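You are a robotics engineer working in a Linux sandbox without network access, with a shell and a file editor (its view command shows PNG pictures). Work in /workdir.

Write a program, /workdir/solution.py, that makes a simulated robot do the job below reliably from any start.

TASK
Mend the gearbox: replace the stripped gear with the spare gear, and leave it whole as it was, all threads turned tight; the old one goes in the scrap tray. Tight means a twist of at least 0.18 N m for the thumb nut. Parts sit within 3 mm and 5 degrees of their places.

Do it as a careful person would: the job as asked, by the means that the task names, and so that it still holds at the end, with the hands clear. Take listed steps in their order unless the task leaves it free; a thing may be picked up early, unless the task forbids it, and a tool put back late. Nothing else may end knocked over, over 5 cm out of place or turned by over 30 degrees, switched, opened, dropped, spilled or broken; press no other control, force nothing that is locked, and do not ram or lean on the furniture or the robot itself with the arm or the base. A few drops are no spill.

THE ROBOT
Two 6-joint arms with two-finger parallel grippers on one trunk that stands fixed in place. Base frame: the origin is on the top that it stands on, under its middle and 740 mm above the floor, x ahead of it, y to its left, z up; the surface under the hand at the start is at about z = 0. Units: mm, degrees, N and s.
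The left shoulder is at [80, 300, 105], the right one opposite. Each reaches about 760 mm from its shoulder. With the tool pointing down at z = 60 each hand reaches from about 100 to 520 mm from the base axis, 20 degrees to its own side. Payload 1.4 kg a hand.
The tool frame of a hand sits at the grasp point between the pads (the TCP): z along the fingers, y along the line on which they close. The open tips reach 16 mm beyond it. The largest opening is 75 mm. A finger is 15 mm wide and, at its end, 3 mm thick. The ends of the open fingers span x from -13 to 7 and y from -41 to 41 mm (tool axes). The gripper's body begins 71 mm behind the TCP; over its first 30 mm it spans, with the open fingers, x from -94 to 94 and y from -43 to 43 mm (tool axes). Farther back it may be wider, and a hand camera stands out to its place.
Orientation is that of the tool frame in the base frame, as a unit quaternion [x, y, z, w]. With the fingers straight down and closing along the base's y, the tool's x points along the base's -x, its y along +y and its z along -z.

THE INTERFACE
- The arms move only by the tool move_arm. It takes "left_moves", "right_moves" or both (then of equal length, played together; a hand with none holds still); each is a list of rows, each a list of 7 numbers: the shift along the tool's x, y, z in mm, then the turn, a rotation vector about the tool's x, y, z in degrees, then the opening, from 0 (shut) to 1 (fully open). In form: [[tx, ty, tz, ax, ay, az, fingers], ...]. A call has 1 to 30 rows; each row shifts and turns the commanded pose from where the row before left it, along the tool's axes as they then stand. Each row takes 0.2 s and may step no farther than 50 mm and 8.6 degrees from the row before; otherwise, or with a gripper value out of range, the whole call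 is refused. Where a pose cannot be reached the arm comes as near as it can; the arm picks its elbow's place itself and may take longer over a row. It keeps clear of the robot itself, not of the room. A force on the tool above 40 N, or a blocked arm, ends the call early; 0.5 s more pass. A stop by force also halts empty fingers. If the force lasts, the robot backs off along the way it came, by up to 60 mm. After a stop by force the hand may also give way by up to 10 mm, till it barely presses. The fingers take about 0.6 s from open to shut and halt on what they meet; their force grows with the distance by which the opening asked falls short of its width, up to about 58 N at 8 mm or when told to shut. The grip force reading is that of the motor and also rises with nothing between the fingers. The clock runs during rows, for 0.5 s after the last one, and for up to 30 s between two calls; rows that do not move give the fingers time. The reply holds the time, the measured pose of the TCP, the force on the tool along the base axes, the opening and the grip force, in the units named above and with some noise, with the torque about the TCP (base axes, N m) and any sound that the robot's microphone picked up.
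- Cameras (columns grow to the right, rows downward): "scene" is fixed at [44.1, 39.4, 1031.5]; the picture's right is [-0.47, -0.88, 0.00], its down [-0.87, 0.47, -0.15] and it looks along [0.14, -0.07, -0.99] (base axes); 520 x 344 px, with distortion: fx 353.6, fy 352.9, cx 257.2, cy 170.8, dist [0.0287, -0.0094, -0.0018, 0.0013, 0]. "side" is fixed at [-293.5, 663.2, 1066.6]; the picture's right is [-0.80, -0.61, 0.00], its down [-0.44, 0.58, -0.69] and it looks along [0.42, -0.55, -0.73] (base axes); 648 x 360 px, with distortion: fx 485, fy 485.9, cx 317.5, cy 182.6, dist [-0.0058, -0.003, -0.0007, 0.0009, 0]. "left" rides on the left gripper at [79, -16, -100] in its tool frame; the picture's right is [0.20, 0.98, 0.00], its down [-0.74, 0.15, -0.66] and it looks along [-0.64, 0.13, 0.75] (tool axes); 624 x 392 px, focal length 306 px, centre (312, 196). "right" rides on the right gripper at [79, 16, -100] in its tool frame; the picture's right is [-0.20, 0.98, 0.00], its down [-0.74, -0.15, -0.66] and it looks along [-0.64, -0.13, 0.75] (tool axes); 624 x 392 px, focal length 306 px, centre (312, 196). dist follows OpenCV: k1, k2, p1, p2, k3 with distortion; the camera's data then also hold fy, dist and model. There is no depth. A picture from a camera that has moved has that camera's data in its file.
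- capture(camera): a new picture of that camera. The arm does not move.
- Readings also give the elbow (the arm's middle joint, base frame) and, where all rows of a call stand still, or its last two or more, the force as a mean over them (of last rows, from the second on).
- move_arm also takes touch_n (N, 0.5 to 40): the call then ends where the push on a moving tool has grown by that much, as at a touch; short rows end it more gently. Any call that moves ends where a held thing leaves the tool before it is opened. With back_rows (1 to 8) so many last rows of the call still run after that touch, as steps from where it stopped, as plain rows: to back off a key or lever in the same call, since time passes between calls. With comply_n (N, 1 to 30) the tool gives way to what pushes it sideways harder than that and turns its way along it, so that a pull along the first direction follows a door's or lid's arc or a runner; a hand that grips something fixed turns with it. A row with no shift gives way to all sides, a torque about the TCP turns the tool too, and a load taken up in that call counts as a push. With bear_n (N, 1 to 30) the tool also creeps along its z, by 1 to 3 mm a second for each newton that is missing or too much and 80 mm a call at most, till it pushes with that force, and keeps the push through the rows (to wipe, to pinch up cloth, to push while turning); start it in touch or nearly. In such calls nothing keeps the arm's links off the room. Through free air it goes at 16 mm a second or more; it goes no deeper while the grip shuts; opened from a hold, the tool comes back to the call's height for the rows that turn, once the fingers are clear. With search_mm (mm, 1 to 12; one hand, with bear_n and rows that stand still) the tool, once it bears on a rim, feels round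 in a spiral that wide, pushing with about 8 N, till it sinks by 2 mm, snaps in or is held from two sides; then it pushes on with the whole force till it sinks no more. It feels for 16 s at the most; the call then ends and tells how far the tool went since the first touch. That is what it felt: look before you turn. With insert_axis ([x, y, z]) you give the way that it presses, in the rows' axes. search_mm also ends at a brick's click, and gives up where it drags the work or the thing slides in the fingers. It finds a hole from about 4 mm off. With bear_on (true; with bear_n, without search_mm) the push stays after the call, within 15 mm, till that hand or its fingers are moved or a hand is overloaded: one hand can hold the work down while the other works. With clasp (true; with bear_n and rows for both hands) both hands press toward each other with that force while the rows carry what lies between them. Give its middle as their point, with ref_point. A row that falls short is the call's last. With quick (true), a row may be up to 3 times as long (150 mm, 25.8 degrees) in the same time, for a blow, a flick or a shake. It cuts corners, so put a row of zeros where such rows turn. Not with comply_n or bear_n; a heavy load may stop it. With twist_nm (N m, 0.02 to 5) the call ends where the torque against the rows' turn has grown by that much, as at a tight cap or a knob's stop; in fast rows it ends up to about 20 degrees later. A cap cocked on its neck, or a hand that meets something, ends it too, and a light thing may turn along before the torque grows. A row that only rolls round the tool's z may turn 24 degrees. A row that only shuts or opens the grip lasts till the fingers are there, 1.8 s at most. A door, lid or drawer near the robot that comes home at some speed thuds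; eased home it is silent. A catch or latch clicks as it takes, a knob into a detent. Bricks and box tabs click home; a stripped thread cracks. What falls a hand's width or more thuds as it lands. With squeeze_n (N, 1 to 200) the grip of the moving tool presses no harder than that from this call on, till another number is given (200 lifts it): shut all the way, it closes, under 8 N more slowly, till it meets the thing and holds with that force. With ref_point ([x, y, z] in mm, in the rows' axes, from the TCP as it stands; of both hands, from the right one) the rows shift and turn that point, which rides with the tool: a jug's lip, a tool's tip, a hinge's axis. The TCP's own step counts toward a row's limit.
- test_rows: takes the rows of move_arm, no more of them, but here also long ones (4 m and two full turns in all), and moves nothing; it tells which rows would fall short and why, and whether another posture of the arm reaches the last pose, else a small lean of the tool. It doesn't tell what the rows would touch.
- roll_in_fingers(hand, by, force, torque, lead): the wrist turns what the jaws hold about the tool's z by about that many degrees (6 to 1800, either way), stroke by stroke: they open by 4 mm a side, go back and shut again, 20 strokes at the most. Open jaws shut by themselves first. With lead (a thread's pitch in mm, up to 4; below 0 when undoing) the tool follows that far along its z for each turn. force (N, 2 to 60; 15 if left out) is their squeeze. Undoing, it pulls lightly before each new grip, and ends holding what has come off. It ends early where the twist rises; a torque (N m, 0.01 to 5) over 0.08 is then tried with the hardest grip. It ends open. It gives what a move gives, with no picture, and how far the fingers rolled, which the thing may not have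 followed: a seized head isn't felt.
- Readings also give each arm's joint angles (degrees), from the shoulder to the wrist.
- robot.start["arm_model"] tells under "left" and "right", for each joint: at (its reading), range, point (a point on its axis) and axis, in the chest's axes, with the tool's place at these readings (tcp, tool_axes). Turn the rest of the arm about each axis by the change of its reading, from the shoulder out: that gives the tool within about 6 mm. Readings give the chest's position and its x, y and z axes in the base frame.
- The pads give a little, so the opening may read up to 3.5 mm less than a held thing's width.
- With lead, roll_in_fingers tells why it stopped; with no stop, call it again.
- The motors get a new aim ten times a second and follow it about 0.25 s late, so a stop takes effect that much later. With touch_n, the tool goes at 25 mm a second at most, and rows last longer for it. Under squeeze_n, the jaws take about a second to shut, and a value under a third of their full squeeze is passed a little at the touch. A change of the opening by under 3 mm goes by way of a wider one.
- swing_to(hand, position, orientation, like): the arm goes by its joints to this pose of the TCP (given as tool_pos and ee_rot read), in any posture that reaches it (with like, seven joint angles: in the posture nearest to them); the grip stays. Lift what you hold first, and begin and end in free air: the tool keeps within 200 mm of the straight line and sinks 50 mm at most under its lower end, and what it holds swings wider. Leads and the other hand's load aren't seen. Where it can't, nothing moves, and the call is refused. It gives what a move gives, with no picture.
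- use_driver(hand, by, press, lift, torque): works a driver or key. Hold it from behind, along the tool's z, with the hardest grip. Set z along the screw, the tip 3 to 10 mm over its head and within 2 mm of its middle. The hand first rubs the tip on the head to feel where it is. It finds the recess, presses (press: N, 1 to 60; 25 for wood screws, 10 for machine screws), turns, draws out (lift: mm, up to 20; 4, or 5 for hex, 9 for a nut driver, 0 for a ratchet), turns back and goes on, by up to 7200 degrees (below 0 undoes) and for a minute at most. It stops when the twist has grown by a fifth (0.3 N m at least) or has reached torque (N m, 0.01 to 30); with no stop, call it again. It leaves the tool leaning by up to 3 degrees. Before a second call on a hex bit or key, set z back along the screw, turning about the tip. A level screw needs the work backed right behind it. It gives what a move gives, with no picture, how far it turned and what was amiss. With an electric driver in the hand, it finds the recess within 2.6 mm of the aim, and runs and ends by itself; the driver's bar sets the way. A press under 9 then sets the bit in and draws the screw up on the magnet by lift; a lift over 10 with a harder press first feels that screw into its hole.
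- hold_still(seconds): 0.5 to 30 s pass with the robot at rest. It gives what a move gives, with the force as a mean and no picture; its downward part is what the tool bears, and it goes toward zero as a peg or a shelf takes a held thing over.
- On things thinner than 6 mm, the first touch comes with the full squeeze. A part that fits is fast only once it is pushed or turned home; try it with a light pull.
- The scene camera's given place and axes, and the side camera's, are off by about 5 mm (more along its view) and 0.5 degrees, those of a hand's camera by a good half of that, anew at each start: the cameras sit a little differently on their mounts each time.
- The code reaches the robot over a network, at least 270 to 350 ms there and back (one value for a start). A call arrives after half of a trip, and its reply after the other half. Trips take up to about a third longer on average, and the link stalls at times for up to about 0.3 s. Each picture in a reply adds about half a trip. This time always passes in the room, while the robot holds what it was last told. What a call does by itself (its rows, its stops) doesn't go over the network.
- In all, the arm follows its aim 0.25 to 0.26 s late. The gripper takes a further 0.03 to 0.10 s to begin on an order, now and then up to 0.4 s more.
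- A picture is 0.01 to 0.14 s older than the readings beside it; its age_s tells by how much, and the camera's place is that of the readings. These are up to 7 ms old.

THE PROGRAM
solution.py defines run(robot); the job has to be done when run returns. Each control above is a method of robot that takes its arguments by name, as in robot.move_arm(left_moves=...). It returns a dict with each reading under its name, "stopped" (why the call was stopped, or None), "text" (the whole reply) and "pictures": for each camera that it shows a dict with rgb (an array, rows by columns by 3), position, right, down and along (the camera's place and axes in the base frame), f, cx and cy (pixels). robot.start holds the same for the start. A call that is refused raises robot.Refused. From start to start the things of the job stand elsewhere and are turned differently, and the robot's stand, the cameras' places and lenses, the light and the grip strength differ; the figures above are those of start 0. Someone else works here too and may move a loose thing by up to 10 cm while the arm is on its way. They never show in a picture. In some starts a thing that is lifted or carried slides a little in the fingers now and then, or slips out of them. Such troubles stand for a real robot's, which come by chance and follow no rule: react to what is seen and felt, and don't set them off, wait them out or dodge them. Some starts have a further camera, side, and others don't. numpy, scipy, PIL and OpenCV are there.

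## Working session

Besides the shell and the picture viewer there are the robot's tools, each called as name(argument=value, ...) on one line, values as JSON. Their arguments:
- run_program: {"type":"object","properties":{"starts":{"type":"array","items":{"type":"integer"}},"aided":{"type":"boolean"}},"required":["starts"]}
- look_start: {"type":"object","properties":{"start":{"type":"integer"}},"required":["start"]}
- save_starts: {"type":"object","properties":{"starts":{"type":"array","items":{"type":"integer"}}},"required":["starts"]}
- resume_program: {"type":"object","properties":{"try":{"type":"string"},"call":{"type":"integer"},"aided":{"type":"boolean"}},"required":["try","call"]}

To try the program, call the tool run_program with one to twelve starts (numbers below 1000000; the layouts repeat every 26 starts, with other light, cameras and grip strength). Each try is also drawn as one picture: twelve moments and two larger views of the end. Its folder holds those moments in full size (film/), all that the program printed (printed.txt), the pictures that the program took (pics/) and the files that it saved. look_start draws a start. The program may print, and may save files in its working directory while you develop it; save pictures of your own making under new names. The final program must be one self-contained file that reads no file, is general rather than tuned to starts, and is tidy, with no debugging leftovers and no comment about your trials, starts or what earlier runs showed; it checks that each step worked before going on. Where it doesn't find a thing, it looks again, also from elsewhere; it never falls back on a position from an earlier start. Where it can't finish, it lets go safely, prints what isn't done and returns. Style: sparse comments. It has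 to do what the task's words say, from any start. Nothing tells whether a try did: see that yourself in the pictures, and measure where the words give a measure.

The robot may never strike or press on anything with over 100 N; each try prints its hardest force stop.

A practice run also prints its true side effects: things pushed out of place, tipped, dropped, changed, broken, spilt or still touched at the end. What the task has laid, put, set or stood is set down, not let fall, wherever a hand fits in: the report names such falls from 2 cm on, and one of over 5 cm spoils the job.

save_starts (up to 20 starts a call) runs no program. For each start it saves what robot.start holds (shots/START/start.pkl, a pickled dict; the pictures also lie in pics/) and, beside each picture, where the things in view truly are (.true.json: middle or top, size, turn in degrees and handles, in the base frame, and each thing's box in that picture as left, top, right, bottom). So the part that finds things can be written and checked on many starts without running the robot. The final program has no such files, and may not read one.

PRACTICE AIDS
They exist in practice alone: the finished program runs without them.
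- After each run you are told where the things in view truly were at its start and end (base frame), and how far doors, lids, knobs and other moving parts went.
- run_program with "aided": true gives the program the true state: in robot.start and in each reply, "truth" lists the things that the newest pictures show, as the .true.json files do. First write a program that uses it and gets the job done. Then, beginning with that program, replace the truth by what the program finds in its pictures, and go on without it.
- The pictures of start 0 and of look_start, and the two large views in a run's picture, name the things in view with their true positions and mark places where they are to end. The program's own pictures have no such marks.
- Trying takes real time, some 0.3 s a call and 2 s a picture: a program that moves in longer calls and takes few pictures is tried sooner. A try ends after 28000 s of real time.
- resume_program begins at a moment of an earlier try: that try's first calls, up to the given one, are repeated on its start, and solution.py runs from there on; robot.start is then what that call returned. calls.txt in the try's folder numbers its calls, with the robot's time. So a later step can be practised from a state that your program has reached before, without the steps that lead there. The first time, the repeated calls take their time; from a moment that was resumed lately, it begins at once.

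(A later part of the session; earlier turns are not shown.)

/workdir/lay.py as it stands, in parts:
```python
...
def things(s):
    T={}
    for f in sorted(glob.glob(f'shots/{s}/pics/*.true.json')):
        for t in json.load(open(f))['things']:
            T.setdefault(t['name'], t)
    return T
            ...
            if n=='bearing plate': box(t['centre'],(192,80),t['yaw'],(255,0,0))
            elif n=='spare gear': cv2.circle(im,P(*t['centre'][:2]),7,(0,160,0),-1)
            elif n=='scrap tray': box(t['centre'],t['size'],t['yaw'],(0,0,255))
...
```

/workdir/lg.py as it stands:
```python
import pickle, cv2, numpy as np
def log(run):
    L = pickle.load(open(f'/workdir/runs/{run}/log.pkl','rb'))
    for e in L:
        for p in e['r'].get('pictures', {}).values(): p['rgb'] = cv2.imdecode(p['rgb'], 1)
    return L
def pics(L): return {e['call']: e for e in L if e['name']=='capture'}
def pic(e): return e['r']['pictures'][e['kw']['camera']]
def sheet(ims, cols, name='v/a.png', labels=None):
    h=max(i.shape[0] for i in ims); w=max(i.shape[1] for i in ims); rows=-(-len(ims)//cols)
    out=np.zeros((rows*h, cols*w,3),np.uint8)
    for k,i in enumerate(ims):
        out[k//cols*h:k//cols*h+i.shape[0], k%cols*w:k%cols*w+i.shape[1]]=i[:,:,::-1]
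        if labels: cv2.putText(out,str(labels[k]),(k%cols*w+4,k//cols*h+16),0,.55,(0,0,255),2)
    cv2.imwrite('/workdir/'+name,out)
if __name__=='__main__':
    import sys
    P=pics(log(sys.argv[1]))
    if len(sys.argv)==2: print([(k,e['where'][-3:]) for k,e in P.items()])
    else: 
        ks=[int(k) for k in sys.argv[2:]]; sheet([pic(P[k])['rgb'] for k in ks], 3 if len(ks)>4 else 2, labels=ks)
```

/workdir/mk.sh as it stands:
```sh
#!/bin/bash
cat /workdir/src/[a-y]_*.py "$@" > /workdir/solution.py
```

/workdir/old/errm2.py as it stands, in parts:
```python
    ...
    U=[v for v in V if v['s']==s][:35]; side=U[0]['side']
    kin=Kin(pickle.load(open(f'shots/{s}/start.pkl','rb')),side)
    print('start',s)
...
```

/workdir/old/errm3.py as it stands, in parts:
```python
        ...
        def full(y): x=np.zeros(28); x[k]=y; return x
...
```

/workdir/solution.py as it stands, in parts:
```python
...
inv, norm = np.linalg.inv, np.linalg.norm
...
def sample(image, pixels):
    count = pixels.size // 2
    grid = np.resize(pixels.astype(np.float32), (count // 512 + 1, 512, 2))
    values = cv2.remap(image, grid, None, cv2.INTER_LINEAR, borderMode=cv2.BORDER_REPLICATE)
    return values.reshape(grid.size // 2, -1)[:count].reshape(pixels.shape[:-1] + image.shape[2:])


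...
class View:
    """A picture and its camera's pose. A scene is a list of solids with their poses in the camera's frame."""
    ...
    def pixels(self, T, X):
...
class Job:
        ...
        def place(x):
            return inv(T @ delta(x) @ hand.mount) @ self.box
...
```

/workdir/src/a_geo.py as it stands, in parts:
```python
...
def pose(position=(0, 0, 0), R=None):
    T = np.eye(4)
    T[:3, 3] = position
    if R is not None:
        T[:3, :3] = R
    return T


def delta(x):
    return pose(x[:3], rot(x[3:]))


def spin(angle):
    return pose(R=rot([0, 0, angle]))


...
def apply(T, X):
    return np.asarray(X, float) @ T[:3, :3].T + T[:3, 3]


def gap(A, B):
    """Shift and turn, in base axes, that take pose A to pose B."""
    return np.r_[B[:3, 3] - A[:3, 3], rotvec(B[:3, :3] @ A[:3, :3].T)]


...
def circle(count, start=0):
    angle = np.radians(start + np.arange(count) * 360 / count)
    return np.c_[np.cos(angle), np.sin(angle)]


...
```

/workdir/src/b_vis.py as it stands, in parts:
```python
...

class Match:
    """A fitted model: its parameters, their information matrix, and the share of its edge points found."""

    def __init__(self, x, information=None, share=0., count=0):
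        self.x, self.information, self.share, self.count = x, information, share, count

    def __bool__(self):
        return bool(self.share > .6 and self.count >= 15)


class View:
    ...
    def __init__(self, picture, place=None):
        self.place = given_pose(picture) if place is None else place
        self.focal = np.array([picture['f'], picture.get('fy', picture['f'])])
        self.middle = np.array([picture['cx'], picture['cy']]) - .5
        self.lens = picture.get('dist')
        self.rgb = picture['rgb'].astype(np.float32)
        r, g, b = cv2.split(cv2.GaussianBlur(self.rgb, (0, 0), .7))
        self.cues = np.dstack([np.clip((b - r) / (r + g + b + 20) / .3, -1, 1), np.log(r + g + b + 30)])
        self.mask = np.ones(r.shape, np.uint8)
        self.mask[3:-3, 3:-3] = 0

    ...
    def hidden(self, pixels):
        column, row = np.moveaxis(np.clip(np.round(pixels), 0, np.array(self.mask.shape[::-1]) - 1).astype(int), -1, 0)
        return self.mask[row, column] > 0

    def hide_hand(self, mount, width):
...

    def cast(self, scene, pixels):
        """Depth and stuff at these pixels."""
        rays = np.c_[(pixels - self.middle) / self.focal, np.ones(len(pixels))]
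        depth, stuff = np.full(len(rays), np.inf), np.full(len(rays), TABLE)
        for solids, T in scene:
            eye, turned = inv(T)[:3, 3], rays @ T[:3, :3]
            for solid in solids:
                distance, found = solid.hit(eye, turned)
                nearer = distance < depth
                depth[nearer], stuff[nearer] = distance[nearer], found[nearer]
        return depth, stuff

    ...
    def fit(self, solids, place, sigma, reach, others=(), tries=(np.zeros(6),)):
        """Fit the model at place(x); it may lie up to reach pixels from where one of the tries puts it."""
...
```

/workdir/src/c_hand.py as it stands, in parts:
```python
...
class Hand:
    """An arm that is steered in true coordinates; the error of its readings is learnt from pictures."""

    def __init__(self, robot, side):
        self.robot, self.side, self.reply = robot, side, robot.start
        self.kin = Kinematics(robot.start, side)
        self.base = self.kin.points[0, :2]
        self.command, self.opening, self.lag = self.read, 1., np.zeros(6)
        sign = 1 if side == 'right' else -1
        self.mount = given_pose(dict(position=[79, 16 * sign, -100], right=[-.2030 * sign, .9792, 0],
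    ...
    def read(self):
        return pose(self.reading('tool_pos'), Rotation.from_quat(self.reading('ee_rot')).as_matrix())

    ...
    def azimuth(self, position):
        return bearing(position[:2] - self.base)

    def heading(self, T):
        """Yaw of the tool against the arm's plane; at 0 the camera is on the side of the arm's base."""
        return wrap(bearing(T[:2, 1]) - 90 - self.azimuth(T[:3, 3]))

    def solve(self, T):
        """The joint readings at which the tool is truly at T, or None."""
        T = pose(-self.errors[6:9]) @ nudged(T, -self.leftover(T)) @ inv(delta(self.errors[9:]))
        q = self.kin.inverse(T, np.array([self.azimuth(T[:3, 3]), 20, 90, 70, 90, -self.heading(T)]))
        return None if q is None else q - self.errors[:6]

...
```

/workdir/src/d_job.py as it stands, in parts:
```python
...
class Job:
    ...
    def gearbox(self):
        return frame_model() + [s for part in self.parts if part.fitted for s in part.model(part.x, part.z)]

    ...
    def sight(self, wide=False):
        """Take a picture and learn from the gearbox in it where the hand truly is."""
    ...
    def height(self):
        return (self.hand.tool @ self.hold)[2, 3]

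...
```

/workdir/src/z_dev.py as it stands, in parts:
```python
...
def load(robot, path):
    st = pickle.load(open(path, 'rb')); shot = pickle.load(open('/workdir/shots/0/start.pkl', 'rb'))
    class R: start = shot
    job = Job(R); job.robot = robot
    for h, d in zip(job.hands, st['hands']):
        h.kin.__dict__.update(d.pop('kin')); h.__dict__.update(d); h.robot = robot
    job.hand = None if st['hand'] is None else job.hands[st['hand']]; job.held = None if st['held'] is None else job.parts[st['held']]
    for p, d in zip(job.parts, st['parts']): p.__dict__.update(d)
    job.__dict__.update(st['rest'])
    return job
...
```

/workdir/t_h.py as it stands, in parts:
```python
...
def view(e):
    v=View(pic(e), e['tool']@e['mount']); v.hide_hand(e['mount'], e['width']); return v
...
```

```bash
cd /workdir && python3 - <<'EOF'
import re
p='src/c_hand.py'; s=open(p).read()
s=s.replace("np.array([self.azimuth(T[:3, 3]), 20, 90, 70, 90, -self.heading(T)])","np.array([-self.azimuth(T[:3, 3]), 20, 90, 70, 90, self.heading(T)])")
open(p,'w').write(s)
EOF
./mk.sh; cat > t2.py <<'EOF'
import pickle, numpy as np, cv2
from solution import *
from lay import things
from lg import *
np.set_printoptions(precision=2, suppress=True, linewidth=200)
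def truth(s):
    T = things(s%26)
    if s%26+26<40:
        for k,v in things(s%26+26).items(): T.setdefault(k,v)
    return T
def plan(view, centre, half, z, step):
    t = np.arange(-half, half+.01, step); X = np.stack([*np.meshgrid(centre[0]+t, centre[1]+t, indexing='ij'), np.full((len(t),)*2, z)], -1)
    p = view.pixels(inv(view.place), X)
    return sample(view.rgb, p)[::-1,::-1]
if __name__=='__main__':
    ims=[]; lab=[]
    for s in range(40):
        st = pickle.load(open(f'shots/{s}/start.pkl','rb')); T=truth(s)
        v = View(st['pictures']['scene']); 
        im = plan(v, T['spare gear']['centre'], 90, 17, 1.5)
        b = cv2.GaussianBlur(im,(0,0),1.5)+8; u=np.log(b[...,2]/b[...,0]); u-=np.median(u)
        ims.append(np.hstack([im, np.repeat(np.clip(100+u*600,0,255)[...,None],3,2)]).astype(np.uint8)); lab.append(s)
        if s<12: print(s, v.place[:3,3], v.place[:3,2], v.focal)
    sheet(ims,7,labels=lab)
EOF
python3 t2.py
```

```text
0 [  44.1   39.4 1031.5] [ 0.14 -0.07 -0.99] [353.6 352.9]
1 [ 381.     5.6 1068. ] [-0.18 -0.24 -0.95] [424.  423.1]
2 [ 190.3  342.1 1057.6] [ 0.14 -0.23 -0.96] [439.3 438.4]
3 [ 146.9  409.8 1075.7] [ 0.17 -0.14 -0.97] [333.3 332.6]
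4 [-152.3   89.9 1015.2] [ 0.29 -0.18 -0.94] [366.2 365.4]
5 [ 414.5   32.6 1032.6] [-0.15  0.13 -0.98] [388.6 387.8]
6 [   0.9  295.1 1031.7] [ 0.34 -0.03 -0.94] [373.5 372.7]
7 [ -50.5 -353.4 1387.6] [ 0.16  0.19 -0.97] [434.9 434. ]
8 [ -13.1  115.3 1009.3] [ 0.19 -0.18 -0.97] [393.1 392.3]
9 [ 237.6   10.1 1010.3] [ 0.16  0.18 -0.97] [398.8 398. ]
10 [ 88.6 270.  980.1] [ 0.21 -0.19 -0.96] [463.2 462.2]
11 [  26.2  117.7 1025.8] [ 0.25 -0.23 -0.94] [454.9 454. ]
```

View /workdir/v/a.png

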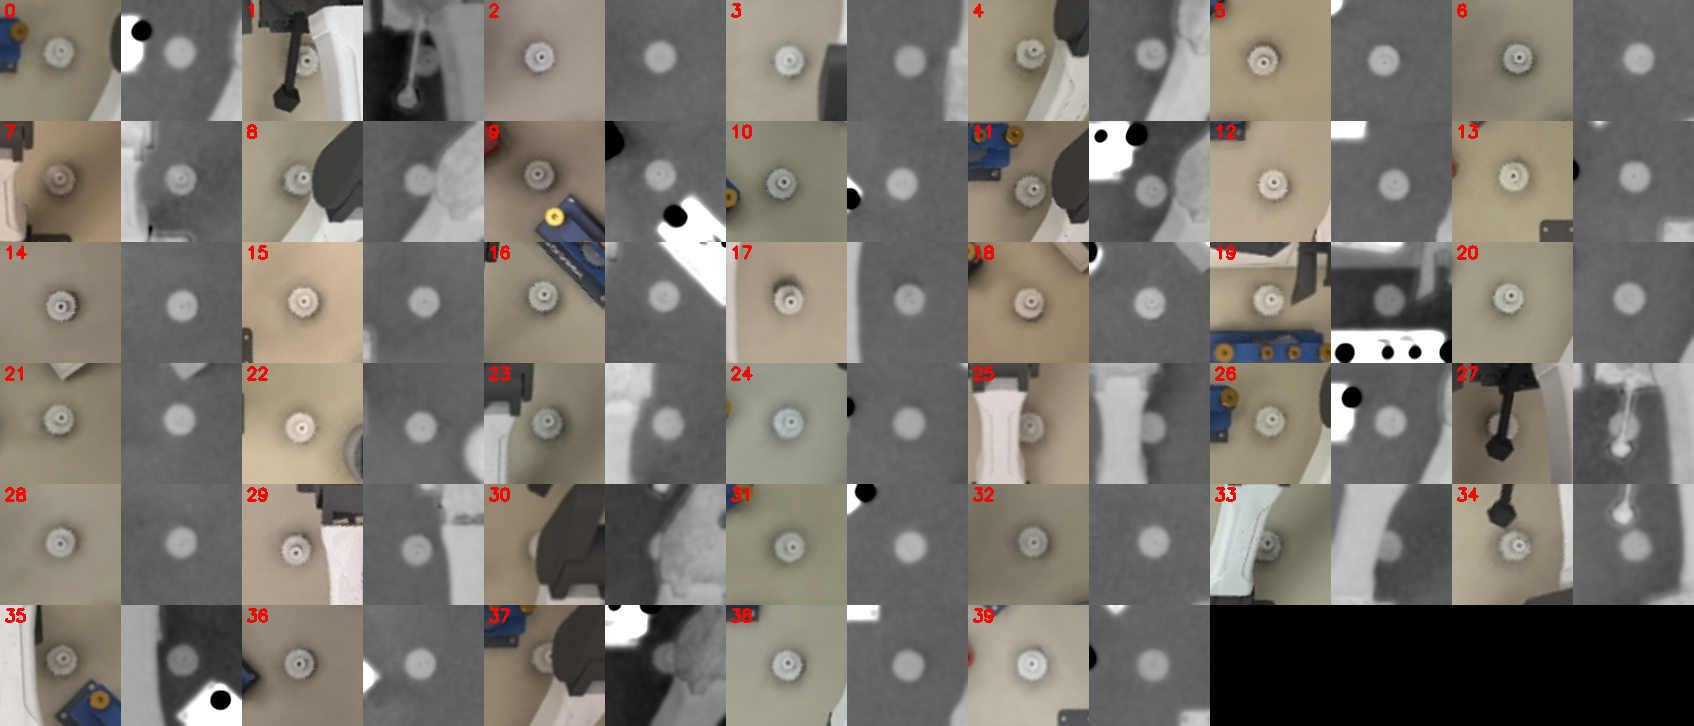

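```bash
cd /workdir && cat > t3.py <<'EOF'
from t2 import *
def tint(v):
    b = np.log(cv2.GaussianBlur(v.rgb,(0,0),.8)+8); return np.dstack([b[...,2]-b[...,0], b[...,1]-b[...,0], b.mean(2)])
def stats(v, T, tag):
    B = pose([*T['bearing plate']['centre'][:2],0])@spin(T['bearing plate']['yaw']); t = tint(v); C=inv(v.place)
    def at(X):
        p = v.pixels(C, X); k = ~v.hidden(p)
        return np.median(sample(t, p)[k],0) if k.sum()>2 else np.full(3,np.nan)
    ring = np.c_[np.clip(circle(60)*200,[-120,-62],[120,62]), np.zeros(60)]
    t0 = at(apply(B, ring)); c=circle(12); P=lambda p,r,z: np.c_[np.array(p[:2])+r*c, np.full(12,z)]
    out = dict(white=at(P(T['spare gear']['centre'],14,17)), red=at(P(T['scrap tray']['centre'],25,4)), brass=at(apply(B,P([-72,0],7,99))), blue=at(apply(B,P([-42,0],7,85))), floor=at(apply(B,P([0,-430],20,0))))
    return t0, {k:o-t0 for k,o in out.items()}
import collections
A=collections.defaultdict(list)
for s in range(40):
    st = pickle.load(open(f'shots/{s}/start.pkl','rb'))
    t0,o = stats(View(st['pictures']['scene']), truth(s), s); A['table'].append(t0)
    for k in o: A[k].append(o[k])
for k in A: print(k, *np.nanpercentile(A[k],[0,10,50,90,100],0))
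ims=[]
for s in (1,4,7,8,11,12):
    P=pics(log(f'013_start{s}'))
    ks=[k for k,e in P.items() if e['kw']['camera'] in('left','right')]
    for k in ks[2:]:
        e=P[k]; v=View(pic(e), e['tool']@e['mount']); v.hide_hand(e['mount'], e['width'])
        t0,o=stats(v,truth(s),s)
        if s in (1,7): print(s,k,t0, *[(n,x+t0) for n,x in o.items() if n in('white','red','brass')])
    ims+=[cv2.resize(pic(P[k])['rgb'],None,fx=.62,fy=.62,interpolation=cv2.INTER_AREA) for k in [ks[2]]+ks[-4:]]
sheet(ims,5)
EOF
python3 t3.py 2>&1 | grep -v Warn
```

```text
table [-0.32 -0.13  4.76] [-0.26 -0.1   4.81] [-0.2  -0.06  4.98] [-0.13 -0.02  5.13] [-0.06  0.02  5.18]
white [ 0.05  0.01 -0.81] [ 0.09  0.02 -0.2 ] [0.11 0.03 0.12] [0.12 0.04 0.27] [0.14 0.05 0.39]
red [-1.07 -1.08 -1.05] [-0.86 -0.91 -0.76] [-0.65 -0.74 -0.46] [ 0.16  0.04 -0.09] [0.26 0.11 0.55]
brass [-0.8  -0.19 -0.88] [-0.72 -0.17 -0.55] [-0.49 -0.13 -0.38] [-0.12  0.02 -0.04] [0.19 0.06 0.33]
blue [ 0.55  0.18 -0.81] [ 0.63  0.21 -0.67] [ 0.89  0.36 -0.55] [ 0.97  0.41 -0.35] [ 0.99  0.42 -0.14]
floor [-0.11 -0.06 -0.34] [-0.1  -0.06 -0.09] [-0.07 -0.05  0.01] [-0.02 -0.03  0.19] [-0.   -0.02  0.34]
1 8 [-0.23 -0.08  5.02] ('white', array([nan, nan, nan])) ('red', array([nan, nan, nan])) ('brass', array([-1.22, -0.26,  4.93], dtype=float32))
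1 10 [-0.23 -0.08  5.29] ('white', array([-0.13, -0.04,  5.43], dtype=float32)) ('red', array([nan, nan, nan])) ('brass', array([nan, nan, nan]))
1 12 [-0.22 -0.07  5.29] ('white', array([nan, nan, nan])) ('red', array([-1.22, -1.09,  4.62], dtype=float32)) ('brass', array([-1.23, -0.27,  4.75], dtype=float32))
1 14 [-0.22 -0.08  5.28] ('white', array([-0.13, -0.04,  5.26], dtype=float32)) ('red', array([nan, nan, nan])) ('brass', array([nan, nan, nan]))
1 16 [-0.23 -0.08  5.14] ('white', array([-0.12, -0.04,  5.22], dtype=float32)) ('red', array([nan, nan, nan])) ('brass', array([nan, nan, nan]))
1 18 [-0.22 -0.07  5.18] ('white', array([nan, nan, nan])) ('red', array([-1.34, -1.17,  4.37], dtype=float32)) ('brass', array([-1.21, -0.27,  4.8 ], dtype=float32))
1 20 [-0.23 -0.08  5.07] ('white', array([nan, nan, nan])) ('red', array([-1.25, -1.11,  4.43], dtype=float32)) ('brass', array([-1.24, -0.28,  4.69], dtype=float32))
7 8 [-0.22 -0.06  4.79] ('white', array([nan, nan, nan])) ('red', array([-1.16, -1.02,  4.37], dtype=float32)) ('brass', array([-0.79, -0.2 ,  4.87], dtype=float32))
7 10 [-0.24 -0.06  4.94] ('white', array([-0.13, -0.04,  5.13], dtype=float32)) ('red', array([nan, nan, nan])) ('brass', array([nan, nan, nan]))
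7 12 [-0.21 -0.06  5.11] ('white', array([nan, nan, nan])) ('red', array([-1.06, -0.94,  4.58], dtype=float32)) ('brass', array([-1.1 , -0.23,  5.04], dtype=float32))
7 14 [nan nan nan] ('white', array([nan, nan, nan])) ('red', array([nan, nan, nan])) ('brass', array([nan, nan, nan]))
7 16 [nan nan nan] ('white', array([nan, nan, nan])) ('red', array([nan, nan, nan])) ('brass', array([nan, nan, nan]))
7 18 [-0.25 -0.07  5.  ] ('white', array([nan, nan, nan])) ('red', array([-1.17, -1.04,  4.36], dtype=float32)) ('brass', array([nan, nan, nan]))
7 20 [-0.23 -0.07  5.02] ('white', array([nan, nan, nan])) ('red', array([-1.24, -1.1 ,  4.36], dtype=float32)) ('brass', array([-1.22, -0.26,  4.71], dtype=float32))
```

View /workdir/v/a.png

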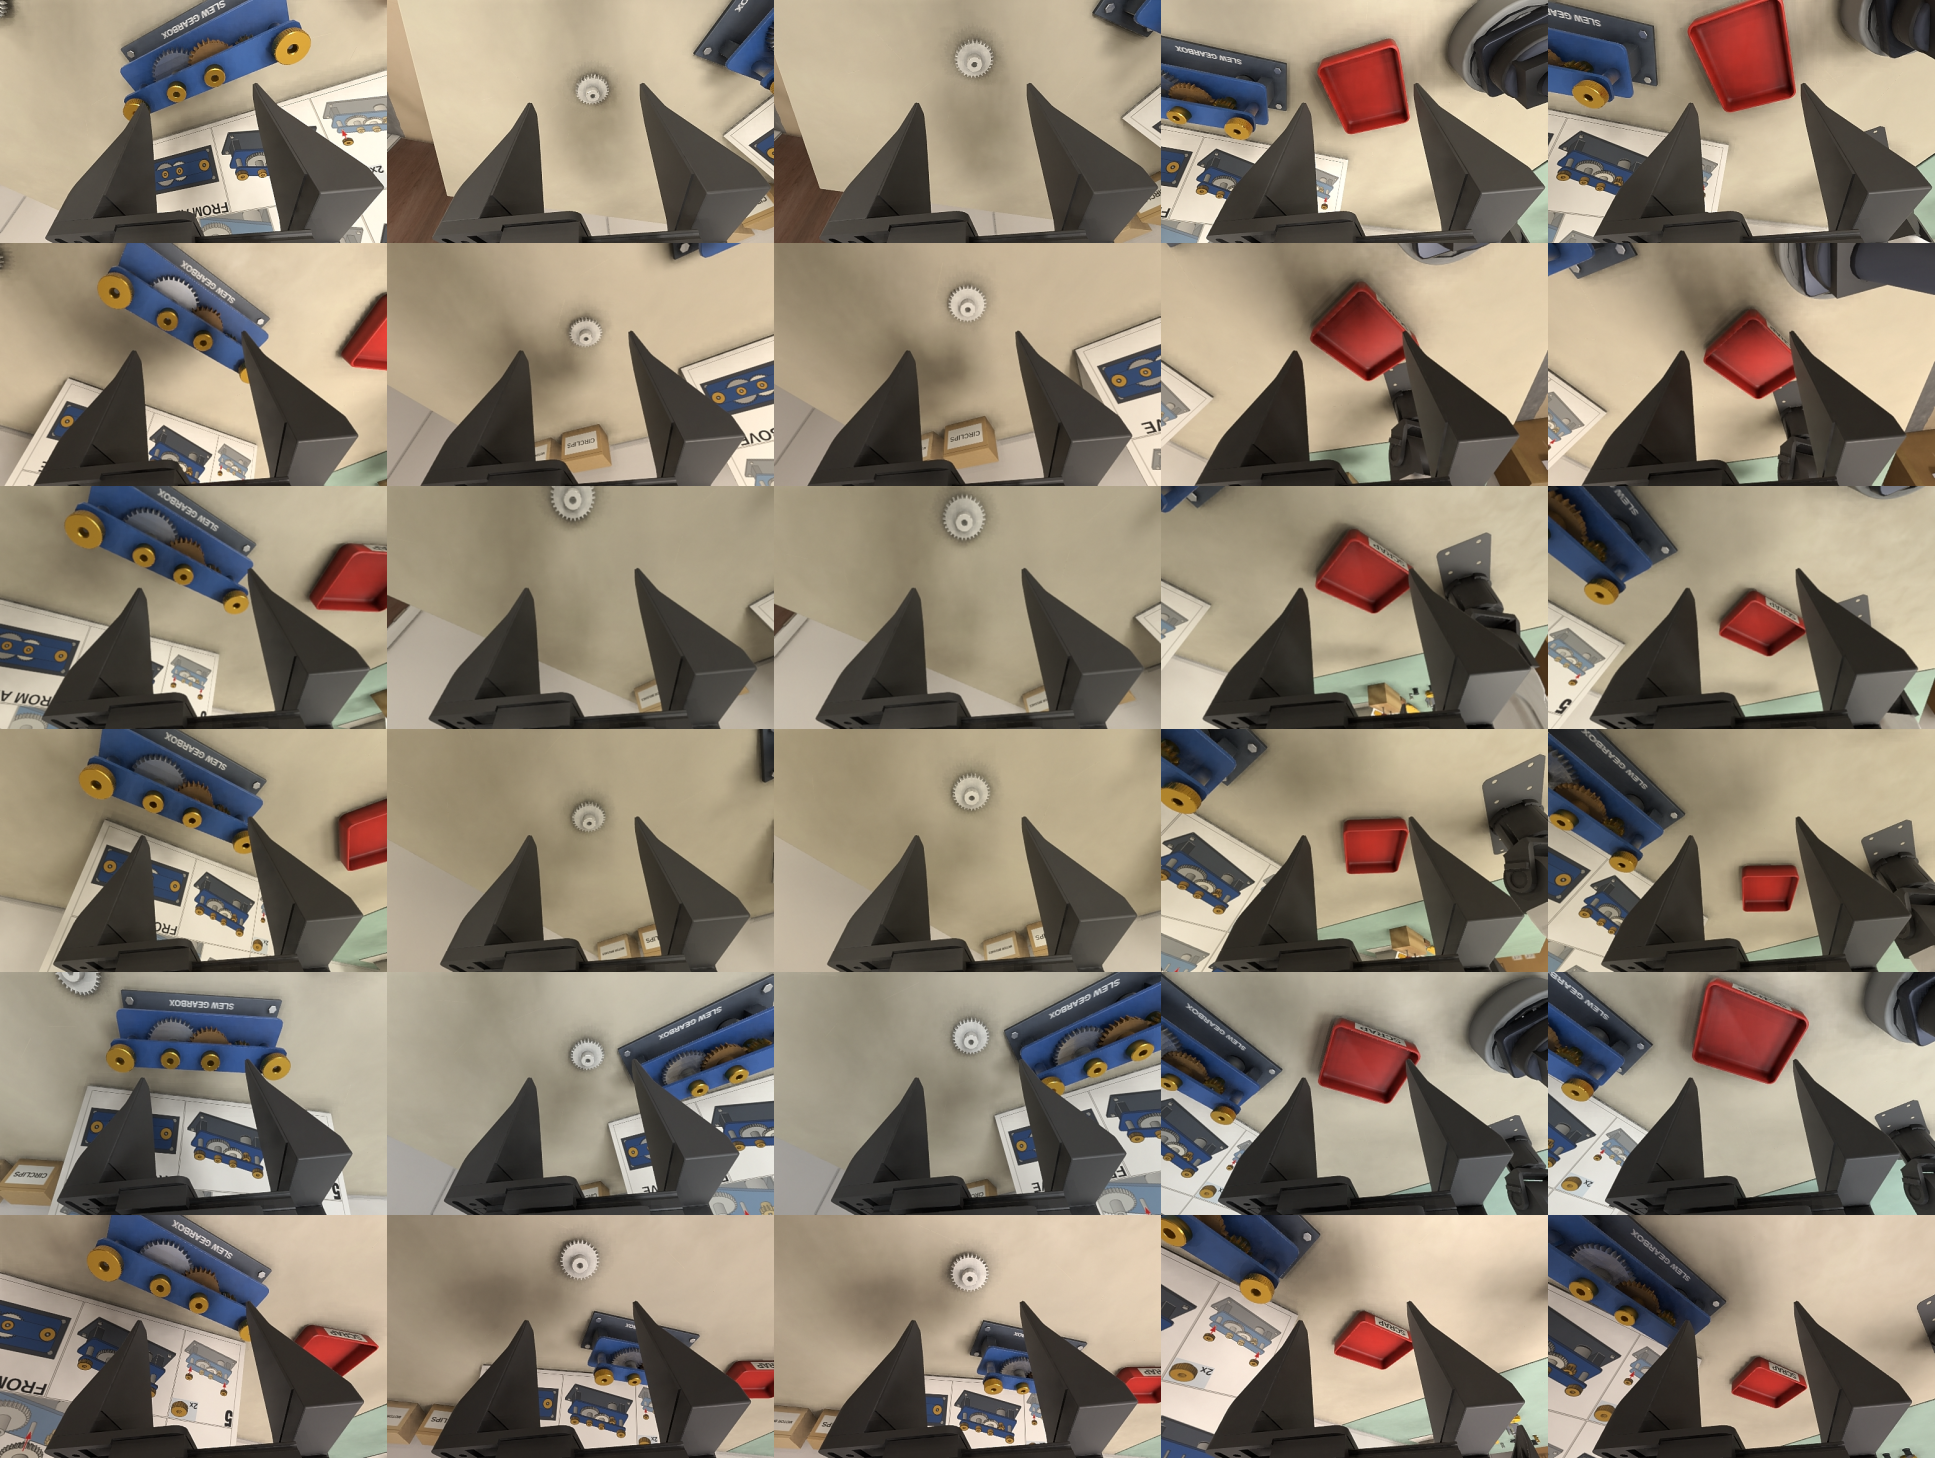

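```bash
cd /workdir && python3 - <<'EOF'
p='src/b_vis.py'; s=open(p).read()
s=s.replace('''class Match:''','''GRID_STEP = 2
GRID = np.moveaxis(np.mgrid[-100:700:GRID_STEP, -700:700:GRID_STEP], 0, -1)

# Tests on log(blue / red), log(green / red) and log(brightness), each less the table's.
COLOURS = dict(
    bare=lambda b, g, light: (np.abs(b) < .045) & (np.abs(g) < .028) & (light > -.7),
    white=lambda b, g, light: (b > .055) & (b < .22) & (np.abs(g - .03) < .06) & (light > -.6),
    blue=lambda b, g, light: b > .55,
    red=lambda b, g, light: (g < -.4) & (g < .7 * b),
    brass=lambda b, g, light: (b < -.25) & (g > .36 * b),
    brown=lambda b, g, light: (b < -.25) & (g < .3 * b) & (g > .7 * b))


class Match:''')
s=s.replace('''        self.mask = np.ones(r.shape, np.uint8)
''','''        r, g, b = np.log([r + 8, g + 8, b + 8])
        self.tint, self.table = np.dstack([b - r, g - r, (r + g + b) / 3]), np.array([-.2, -.06, 5])
        self.mask = np.ones(r.shape, np.uint8)
''')
s=s.replace('''    def cast(self, scene, pixels):''','''    def tints(self, points, z):
        """The tints of these points at this height, and whether they are in sight."""
        X = np.concatenate([points, np.full(points.shape[:-1] + (1,), z)], -1)
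        p = self.pixels(inv(self.place), X)
        return sample(self.tint, p), ~self.hidden(p) & ((X - self.place[:3, 3]) @ self.place[:3, 2] > 20)

    def table_tint(self, box):
        tints, seen = self.tints(apply(box, np.c_[np.clip(200 * circle(90), [-125, -90], [125, 55]), np.zeros(90)])[:, :2], 0)
        tints = tints[seen]
        votes = (np.abs(tints[:, None] - tints) < [.03, .02, .5]).all(2)
        return np.median(tints[votes[votes.sum(1).argmax()]], 0)

    def plan(self, colour, z):
        """Where on the GRID this colour is seen, were everything at this height."""
        tints, seen = self.tints(GRID, z)
        return (COLOURS[colour](*np.moveaxis(tints - self.table, -1, 0)) & seen).astype(np.uint8)

    def patches(self, colour, z, length, width, tolerance=.25):
        """Poses on the table of the patches that have this colour and about this size, the likeliest first."""
        plan = cv2.morphologyEx(self.plan(colour, z), cv2.MORPH_OPEN, np.ones((3, 3), np.uint8))
        found = []
        for contour in cv2.findContours(plan, cv2.RETR_EXTERNAL, cv2.CHAIN_APPROX_SIMPLE)[0]:
            points = GRID[contour[:, 0, 1], contour[:, 0, 0]].astype(np.float32)
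            centre, (a, b), angle = cv2.minAreaRect(points)
            a, b, angle = (a, b, angle) if a > b else (b, a, angle + 90)
            misfit = np.abs(np.log(np.array([a + GRID_STEP, b + GRID_STEP]) / [length, width])).max()
            if misfit < tolerance and cv2.contourArea(points) > .55 * a * b:
                found.append((misfit, pose([*centre, 0]) @ spin(angle)))
        return [T for _, T in sorted(found, key=lambda item: item[0])]

    def cast(self, scene, pixels):''')
open(p,'w').write(s)
EOF
./mk.sh; cat > t4.py <<'EOF'
from t2 import *
import time
class R: start = pickle.load(open('shots/0/start.pkl','rb'))
job=Job(R)
def views():
    for s in range(40):
        st = pickle.load(open(f'shots/{s}/start.pkl','rb')); yield s,'s',View(st['pictures']['scene'])
    for s in range(1,13):
        P=pics(log(f'013_start{s}')); yield s,'r',View(pic(P[min(P)]))
ims=[];lab=[]
for s,tag,v in views():
    T=truth(s); B = pose([*T['bearing plate']['centre'][:2],0])@spin(T['bearing plate']['yaw'])
    t0=time.time(); res=[]
    for C in v.patches('blue',60,176,76,.45):
        for flip in (0,180):
            E=C@spin(flip); m=v.fit(job.gearbox(), lambda x: inv(v.place)@E@delta(x), [15,15,.1,.01,.01,5], 8)
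            res.append((m.count,round(m.share,2),gap(B,E@delta(m.x))[[0,1,5]].round()))
    res.sort(key=lambda r:-r[0])
    v.table=v.table_tint(B)
    sp=[(E[:2,3]-T['spare gear']['centre'][:2]).round() for E in v.patches('white',17,48,46)]
    tr=[(E[:2,3]-T['scrap tray']['centre'][:2]).round() for E in v.patches('red',20,122,102)]
    print(s,tag,*[f'{a} {b} {c}|' for a,b,c in res[:3]],'SP',*sp,'TR',*tr)
    if tag=='r': ims.append(np.repeat(v.plan('bare',0)[::-1,::-1,None]*255,3,2)[::2,::2]); lab.append(s)
sheet(ims,4,labels=lab)
EOF
python3 t4.py
```

```text
0 s SP [12.  3.] TR [11. -3.]
1 s SP TR [-2.  1.]
2 s SP [5. 8.] [ 52. 210.] TR
3 s SP [-1. -4.] TR
4 s 482 0.93 [ 8. -4.  0.]| 465 0.89 [   8.   -4. -180.]| SP [174. 849.] [ 9. -3.] TR [ 7. -6.]
5 s SP [ 0. 11.] TR [-3.  6.]
6 s SP [ 2. -8.] TR [  1. -10.]
7 s SP TR [2. 5.]
8 s 505 0.92 [ 4.  3. -0.]| 482 0.88 [  4.   3. 180.]| SP TR [7. 3.]
9 s SP [9. 7.] TR
10 s SP [-4.  8.] TR [-7.  8.]
11 s 479 0.85 [-14.  -2.  -0.]| 455 0.81 [-14.  -2. 180.]| SP [-14.  -2.] TR [-14.  -4.]
12 s 412 0.94 [-5. -6. -1.]| 378 0.86 [ -5.  -6. 179.]| SP [-5. -4.] TR [-3. -9.]
13 s SP [ 7. -2.] TR [ 8. -3.]
14 s SP [-5. -1.] TR [-6. -0.]
15 s SP [ 0. -1.] TR
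16 s 464 0.89 [ 9.  1. -0.]| 406 0.78 [  9.   1. 180.]| SP [9. 2.] TR
17 s SP [ 3. -4.] [-327. -211.] TR [ 7. -5.]
18 s SP [-2.  0.] TR
19 s SP [3. 3.] [180. 615.] TR [ 3. -0.]
20 s 485 0.93 [ 7.  6. -0.]| 403 0.78 [  7.   6. 180.]| SP [6. 6.] TR [7. 8.]
21 s SP [5. 3.] TR
22 s SP [-6.  4.] TR
23 s SP [-1. -3.] TR [-2. -3.]
24 s 533 0.98 [ 3. -3. -0.]| 496 0.92 [  3.  -3. 179.]| SP [ 0. -3.] TR [ 5. -5.]
25 s SP TR [-6. -0.]
26 s SP [3. 2.] TR [ 3. -3.]
27 s SP [-191.  -97.] TR [2. 9.]
28 s SP [3. 0.] TR [ 1. -4.]
29 s SP [-10.  11.] TR [-5. 13.]
30 s SP TR [ 1. -3.]
31 s SP [-4. -4.] TR
32 s SP [ 4. -7.] TR [ 3. -8.]
33 s 421 0.88 [-1.  4. -0.]| 389 0.81 [ -1.   4. 180.]| SP TR [1. 4.]
34 s SP [-3. -2.] TR [-3. -6.]
35 s SP [ 8. -2.] TR
36 s SP [2. 5.] TR [1. 4.]
37 s SP [351.  21.] TR [11. -4.]
38 s 372 0.94 [-1. -1.  1.]| 333 0.85 [  -1.   -1. -180.]| SP [-1. -1.] TR [-4. -4.]
39 s 460 0.87 [ 2. -6. -0.]| 444 0.84 [  2.  -6. 180.]| SP [ 0. -6.] TR [ 2. -5.]
1 r SP [-1. -2.] TR [-2.  1.]
2 r SP [5. 8.] TR [6. 7.]
3 r SP [ 0. -4.] TR [ 1. -5.]
4 r 479 0.92 [ 8. -4.  0.]| 466 0.89 [   8.   -4. -180.]| SP [ 9. -3.] [-93. 812.] TR [ 7. -6.]
5 r SP [ 0. 11.] TR [-4.  8.]
6 r 455 0.93 [ 2. -8.  0.]| 416 0.85 [   2.   -8. -180.]| SP [ 3. -8.] TR [  1. -10.]
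7 r SP TR [2. 4.]
8 r 500 0.91 [ 4.  3. -0.]| 481 0.88 [  4.   3. 180.]| SP [2. 5.] TR [7. 3.]
9 r SP [9. 8.] TR [9. 7.]
10 r 429 0.8 [-5.  8.  0.]| 345 0.66 [  -5.    8. -180.]| SP [-4.  8.] TR [-7.  8.]
11 r 471 0.84 [-14.  -2.  -0.]| 456 0.81 [-14.  -2. 180.]| SP [-14.  -2.] TR [-14.  -4.]
12 r 417 0.95 [-5. -6. -1.]| 382 0.87 [ -5.  -6. 179.]| SP [-5. -3.] TR [-3. -9.]
```

View /workdir/v/a.png

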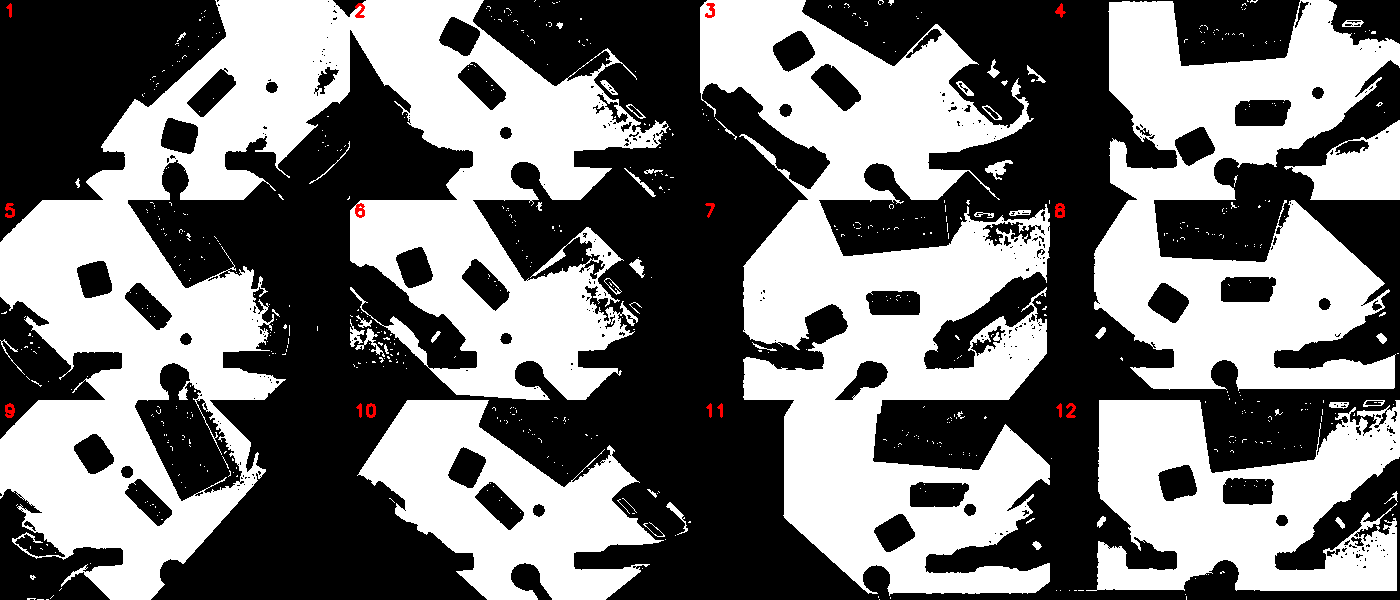

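```bash
cd /workdir && python3 - <<'EOF'
p='src/b_vis.py'; s=open(p).read()
s=s.replace("blue=lambda b, g, light: b > .55,","blue=lambda b, g, light: b > .35,")
s=s.replace('''        plan = cv2.morphologyEx(self.plan(colour, z), cv2.MORPH_OPEN, np.ones((3, 3), np.uint8))
''','''        plan = cv2.morphologyEx(self.plan(colour, z), cv2.MORPH_OPEN, np.ones((3, 3), np.uint8))
        plan = cv2.morphologyEx(plan, cv2.MORPH_CLOSE, np.ones((int(length / 48) * 2 + 1,) * 2, np.uint8))
''')
open(p,'w').write(s)
EOF
./mk.sh; sed -i "s/v.patches('blue',60,176,76,.45)/v.patches('blue',55,190,80,.4)/" t4.py; python3 t4.py | sed 's/SP.*//' | awk '{printf "%s\n", substr($0,1,110)}' | tr -s ' '
```

```text
0 s 452 0.91 [11. 0. 0.]| 442 0.89 [ 11. 0. -180.]| 
1 s 521 0.96 [-1. -1. 0.]| 490 0.9 [ -1. -0. -180.]| 
2 s 364 0.78 [ 4. 7. -0.]| 320 0.68 [ 4. 7. 180.]| 
3 s 225 0.58 [-0. -7. -0.]| 206 0.53 [ -0. -7. 180.]| 
4 s 482 0.93 [ 8. -4. 0.]| 465 0.89 [ 8. -4. -180.]| 59 0.2 [264. -56. 1.]| 
5 s 
6 s 407 0.83 [ 2. -8. 0.]| 363 0.74 [ 2. -8. -180.]| 
7 s 452 0.91 [3. 4. 0.]| 433 0.86 [ 3. 4. -180.]| 
8 s 505 0.92 [ 4. 3. -0.]| 482 0.88 [ 4. 3. 180.]| 
9 s 
10 s 428 0.8 [-5. 8. 0.]| 345 0.66 [ -5. 8. -180.]| 
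11 s 479 0.85 [-14. -2. -0.]| 455 0.81 [-14. -2. 180.]| 
12 s 412 0.94 [-5. -6. -1.]| 378 0.86 [ -5. -6. 179.]| 
13 s 433 0.91 [ 7. -2. -0.]| 423 0.89 [ 7. -2. 180.]| 
14 s 
15 s 443 0.89 [-0. -2. -0.]| 412 0.83 [ -0. -2. 180.]| 
16 s 464 0.89 [ 9. 1. -0.]| 405 0.77 [ 9. 1. 180.]| 66 0.17 [ 120. -176. -170.]| 
17 s 436 0.81 [ 4. -5. -0.]| 301 0.55 [ 16. -16. 180.]| 
18 s 475 0.82 [-1. -3. -0.]| 401 0.69 [ -0. -3. 180.]| 
19 s 466 0.95 [4. 2. 1.]| 422 0.86 [ 4. 2. -179.]| 
20 s 484 0.93 [ 7. 6. -0.]| 403 0.78 [ 7. 6. 180.]| 
21 s 492 0.83 [ 6. 1. -0.]| 402 0.69 [ 6. 1. 180.]| 
22 s 301 0.81 [-7. 4. -0.]| 298 0.8 [ -7. 4. 180.]| 
23 s 440 0.91 [-1. -3. 0.]| 407 0.84 [ -1. -3. -180.]| 79 0.17 [-385. 368. -1.]| 
24 s 533 0.98 [ 3. -3. -0.]| 496 0.92 [ 3. -3. 179.]| 79 0.17 [-313. 57. -87.]| 
25 s 425 0.87 [-6. -1. -0.]| 410 0.84 [ -6. -1. 180.]| 
26 s 438 0.9 [ 2. -0. 0.]| 423 0.87 [ 2. -0. -180.]| 
27 s 593 0.96 [-1. 8. -1.]| 561 0.91 [ -2. 9. 179.]| 
28 s 350 0.78 [ 1. -1. -0.]| 339 0.76 [ 1. -1. 180.]| 
29 s 354 0.72 [-10. 11. -0.]| 325 0.66 [-10. 11. 180.]| 
30 s 472 0.96 [-2. -1. -0.]| 459 0.94 [ -2. -1. 180.]| 
31 s 436 0.89 [-4. -7. -0.]| 401 0.84 [ -4. -7. 180.]| 
32 s 
33 s 422 0.88 [-1. 4. -0.]| 389 0.81 [ -1. 4. 180.]| 127 0.26 [-331. 333. 169.]| 
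34 s 425 0.92 [-2. -4. 0.]| 410 0.89 [ -2. -4. -180.]| 
35 s 530 0.9 [ 8. -4. 0.]| 449 0.75 [ 8. -4. -180.]| 
36 s 513 0.92 [1. 5. 0.]| 406 0.73 [ 1. 5. -180.]| 
37 s 492 0.89 [12. -4. 0.]| 458 0.83 [ 12. -4. -180.]| 
38 s 371 0.94 [-1. -1. 1.]| 333 0.85 [ -1. -1. -180.]| 
39 s 461 0.87 [ 2. -6. -0.]| 444 0.84 [ 2. -6. 180.]| 
1 r 522 0.96 [-1. -1. 0.]| 492 0.9 [ -1. -0. -180.]| 
2 r 403 0.85 [ 4. 7. -0.]| 366 0.77 [ 4. 7. 180.]| 
3 r 342 0.88 [-0. -6. -0.]| 331 0.85 [ -0. -6. 180.]| 
4 r 478 0.92 [ 8. -4. 0.]| 466 0.89 [ 8. -4. -180.]| 61 0.21 [264. -56. 1.]| 
5 r 
6 r 454 0.93 [ 2. -8. 0.]| 416 0.85 [ 2. -8. -180.]| 
7 r 452 0.91 [3. 4. 0.]| 432 0.86 [ 3. 4. -180.]| 
8 r 500 0.91 [ 4. 3. -0.]| 482 0.88 [ 4. 3. 180.]| 
9 r 
10 r 429 0.8 [-5. 8. 0.]| 345 0.66 [ -5. 8. -180.]| 
11 r 471 0.84 [-14. -2. -0.]| 456 0.81 [-14. -2. 180.]| 
12 r 417 0.95 [-5. -6. -1.]| 382 0.87 [ -5. -6. 179.]| 
```

```bash
cd /workdir && python3 - <<'EOF'
p='src/b_vis.py'; s=open(p).read()
a=s.index("    def table_tint(self, box):"); b=s.index("    def plan(self")
s=s[:a]+'''    def table_tint(self):
        """The commonest tint in front of the robot."""
        tints, seen = self.tints(np.mgrid[100:340:12, -330:330:12].reshape(2, -1).T, 0)
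        tints = tints[seen]
        votes = (np.abs(tints[:, None] - tints) < [.03, .02, .5]).all(2)
        return np.median(tints[votes[votes.sum(1).argmax()]], 0)

'''+s[b:]
open(p,'w').write(s)
EOF
./mk.sh; cat > t5.py <<'EOF'
from t2 import *
ims=[];lab=[]
for s in (5,9,14,32,3,22,13,0):
    st = pickle.load(open(f'shots/{s}/start.pkl','rb')); v=View(st['pictures']['scene']); v.table=v.table_tint(); T=truth(s); c=T['bearing plate']['centre']
    i,j=int(c[0]+100)//2,int(c[1]+700)//2
    m=v.plan('blue',55)[i-70:i+71,j-70:j+71][::-1,::-1]
    ims.append(np.hstack([plan(v,c,140,55,2).astype(np.uint8),np.repeat(m[...,None]*255,3,2)])); lab.append(s); print(s,v.table,len(v.patches('blue',55,190,80,.4)))
sheet(ims,4,labels=lab)
EOF
python3 t5.py
```

```text
5 [-0.27 -0.09  5.03] 1
9 [-0.23 -0.1   4.87] 0
14 [-0.2  -0.07  4.95] 0
32 [-0.2  -0.05  4.85] 0
3 [-0.17 -0.04  4.93] 1
22 [-0.26 -0.09  5.12] 1
13 [-0.25 -0.07  5.01] 1
0 [-0.2  -0.05  4.95] 1
```

View /workdir/v/a.png

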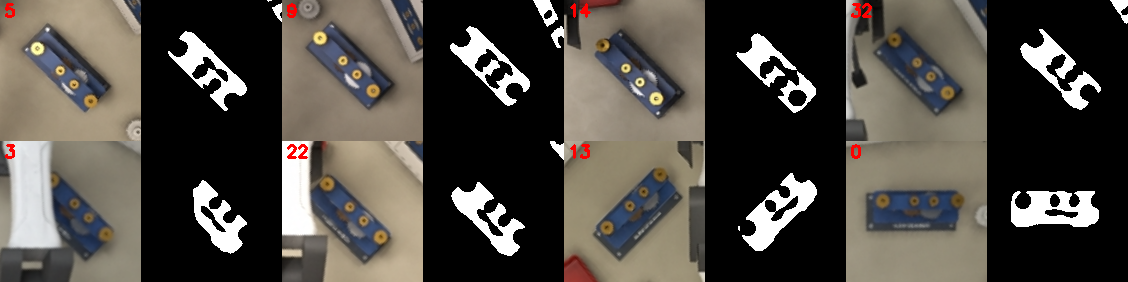

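```bash
cd /workdir && python3 - <<'EOF'
p='src/b_vis.py'; s=open(p).read()
a=s.index("        plan = cv2.morphologyEx(self.plan(colour, z), cv2.MORPH_OPEN"); b=s.index("        found = []\n        for contour")
s=s[:a]+'''        plan = cv2.morphologyEx(self.plan(colour, z), cv2.MORPH_CLOSE, np.ones((int(width / 20) * 2 + 1,) * 2, np.uint8))
        plan = cv2.morphologyEx(plan, cv2.MORPH_OPEN, np.ones((3, 3), np.uint8))
'''+s[b:]
open(p,'w').write(s)
EOF
./mk.sh; sed -i "s/    v.table=v.table_tint(B)//; s/    t0=time.time(); res=\[\]/    t0=time.time(); res=[]; v.table=v.table_tint()/; s/res\[:3\]/res[:1]/; s/print(s,tag,/print(s,tag,len(res),/" t4.py; python3 t4.py | tr -s ' ' | paste - - 
```

```text
0 s 2 452 0.91 [11. 0. 0.]| SP [12. 3.] TR [11. -3.]	1 s 2 521 0.96 [-1. -1. 0.]| SP TR [-2. 1.]
2 s 2 364 0.78 [ 4. 7. -0.]| SP [5. 7.] TR	3 s 2 224 0.58 [-0. -7. -0.]| SP [-1. -4.] TR
4 s 4 482 0.93 [ 8. -4. 0.]| SP [ 9. -3.] [172. 848.] TR [ 7. -6.]	5 s 2 503 0.97 [-3. 10. 0.]| SP [ 0. 12.] TR [-3. 6.]
6 s 2 407 0.83 [ 2. -8. 0.]| SP [ 2. -8.] TR [ 1. -10.]	7 s 2 452 0.91 [3. 4. 0.]| SP [2. 1.] TR [2. 5.]
8 s 2 505 0.92 [ 4. 3. -0.]| SP TR [7. 3.]	9 s 2 375 0.81 [10. 8. 0.]| SP [9. 7.] TR
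10 s 2 428 0.8 [-5. 8. 0.]| SP [-4. 8.] TR [-7. 8.]	11 s 2 480 0.85 [-14. -2. -0.]| SP [-15. -2.] TR [-13. -4.]
12 s 2 413 0.94 [-5. -6. -1.]| SP [-5. -4.] TR [-3. -9.]	13 s 2 432 0.91 [ 7. -2. -0.]| SP [ 7. -3.] TR [ 8. -3.]
14 s 0 SP [-5. -1.] TR [-6. -0.]	15 s 2 444 0.9 [-0. -2. -0.]| SP [ 1. -1.] TR
16 s 4 464 0.89 [ 9. 1. -0.]| SP [9. 2.] TR	17 s 2 436 0.81 [ 4. -5. -0.]| SP [ 3. -4.] [-327. -211.] TR [ 7. -5.]
18 s 2 475 0.82 [-1. -3. -0.]| SP [-2. 0.] TR	19 s 2 464 0.95 [4. 2. 1.]| SP [3. 3.] TR [ 3. -0.]
20 s 2 485 0.93 [ 7. 6. -0.]| SP [6. 6.] TR [7. 8.]	21 s 2 492 0.83 [ 6. 1. -0.]| SP [6. 3.] TR
22 s 2 301 0.81 [-7. 4. -0.]| SP [-6. 4.] TR	23 s 2 440 0.91 [-1. -3. 0.]| SP [-1. -2.] TR [-2. -3.]
24 s 2 533 0.98 [ 3. -3. -0.]| SP [ 0. -2.] TR [ 5. -5.]	25 s 2 425 0.87 [-6. -1. -0.]| SP TR [-6. -0.]
26 s 2 438 0.9 [ 2. -0. 0.]| SP [3. 1.] TR [ 3. -3.]	27 s 2 592 0.96 [-1. 8. -1.]| SP TR [2. 9.]
28 s 0 SP [3. 1.] TR [ 1. -4.]	29 s 2 353 0.71 [-10. 11. -0.]| SP [-9. 11.] TR [-8. 11.]
30 s 2 473 0.97 [-2. -1. -0.]| SP TR [ 1. -3.]	31 s 2 436 0.89 [-4. -7. -0.]| SP [-4. -5.] TR
32 s 2 520 0.97 [ 3. -7. -0.]| SP [ 3. -6.] TR [ 3. -8.]	33 s 2 421 0.88 [-1. 4. -0.]| SP [-132. 749.] TR [1. 4.]
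34 s 2 425 0.92 [-2. -4. 0.]| SP [-2. -2.] TR [-3. -6.]	35 s 2 531 0.9 [ 8. -4. 0.]| SP [ 8. -2.] TR
36 s 2 513 0.92 [1. 5. 0.]| SP [2. 5.] TR [1. 4.]	37 s 2 492 0.89 [12. -4. 0.]| SP TR [11. -4.]
38 s 2 371 0.94 [-1. -1. 1.]| SP [-1. -1.] TR [-3. -4.]	39 s 2 461 0.87 [ 2. -6. -0.]| SP [ 0. -6.] TR [ 2. -5.]
1 r 2 522 0.96 [-1. -1. 0.]| SP [-0. -3.] TR [-2. 1.]	2 r 2 402 0.85 [ 4. 7. -0.]| SP [5. 8.] TR [6. 7.]
3 r 2 342 0.88 [-0. -6. -0.]| SP [-1. -4.] TR [ 1. -5.]	4 r 4 478 0.92 [ 8. -4. 0.]| SP [ 9. -3.] [-94. 812.] TR [ 7. -6.]
5 r 2 492 0.95 [-3. 10. 0.]| SP [ 0. 11.] TR [-4. 8.]	6 r 2 454 0.93 [ 2. -8. 0.]| SP [ 3. -8.] TR [ 1. -10.]
7 r 2 451 0.91 [3. 4. 0.]| SP TR [2. 4.]	8 r 2 501 0.92 [ 4. 3. -0.]| SP [2. 5.] TR [7. 3.]
9 r 2 389 0.84 [10. 8. 0.]| SP [9. 8.] TR [9. 7.]	10 r 2 429 0.8 [-5. 8. 0.]| SP [-4. 8.] TR [-7. 8.]
11 r 2 471 0.84 [-14. -2. -0.]| SP [-14. -3.] TR [-14. -4.]	12 r 2 416 0.95 [-5. -6. -1.]| SP [-5. -4.] TR [-3. -9.]
```

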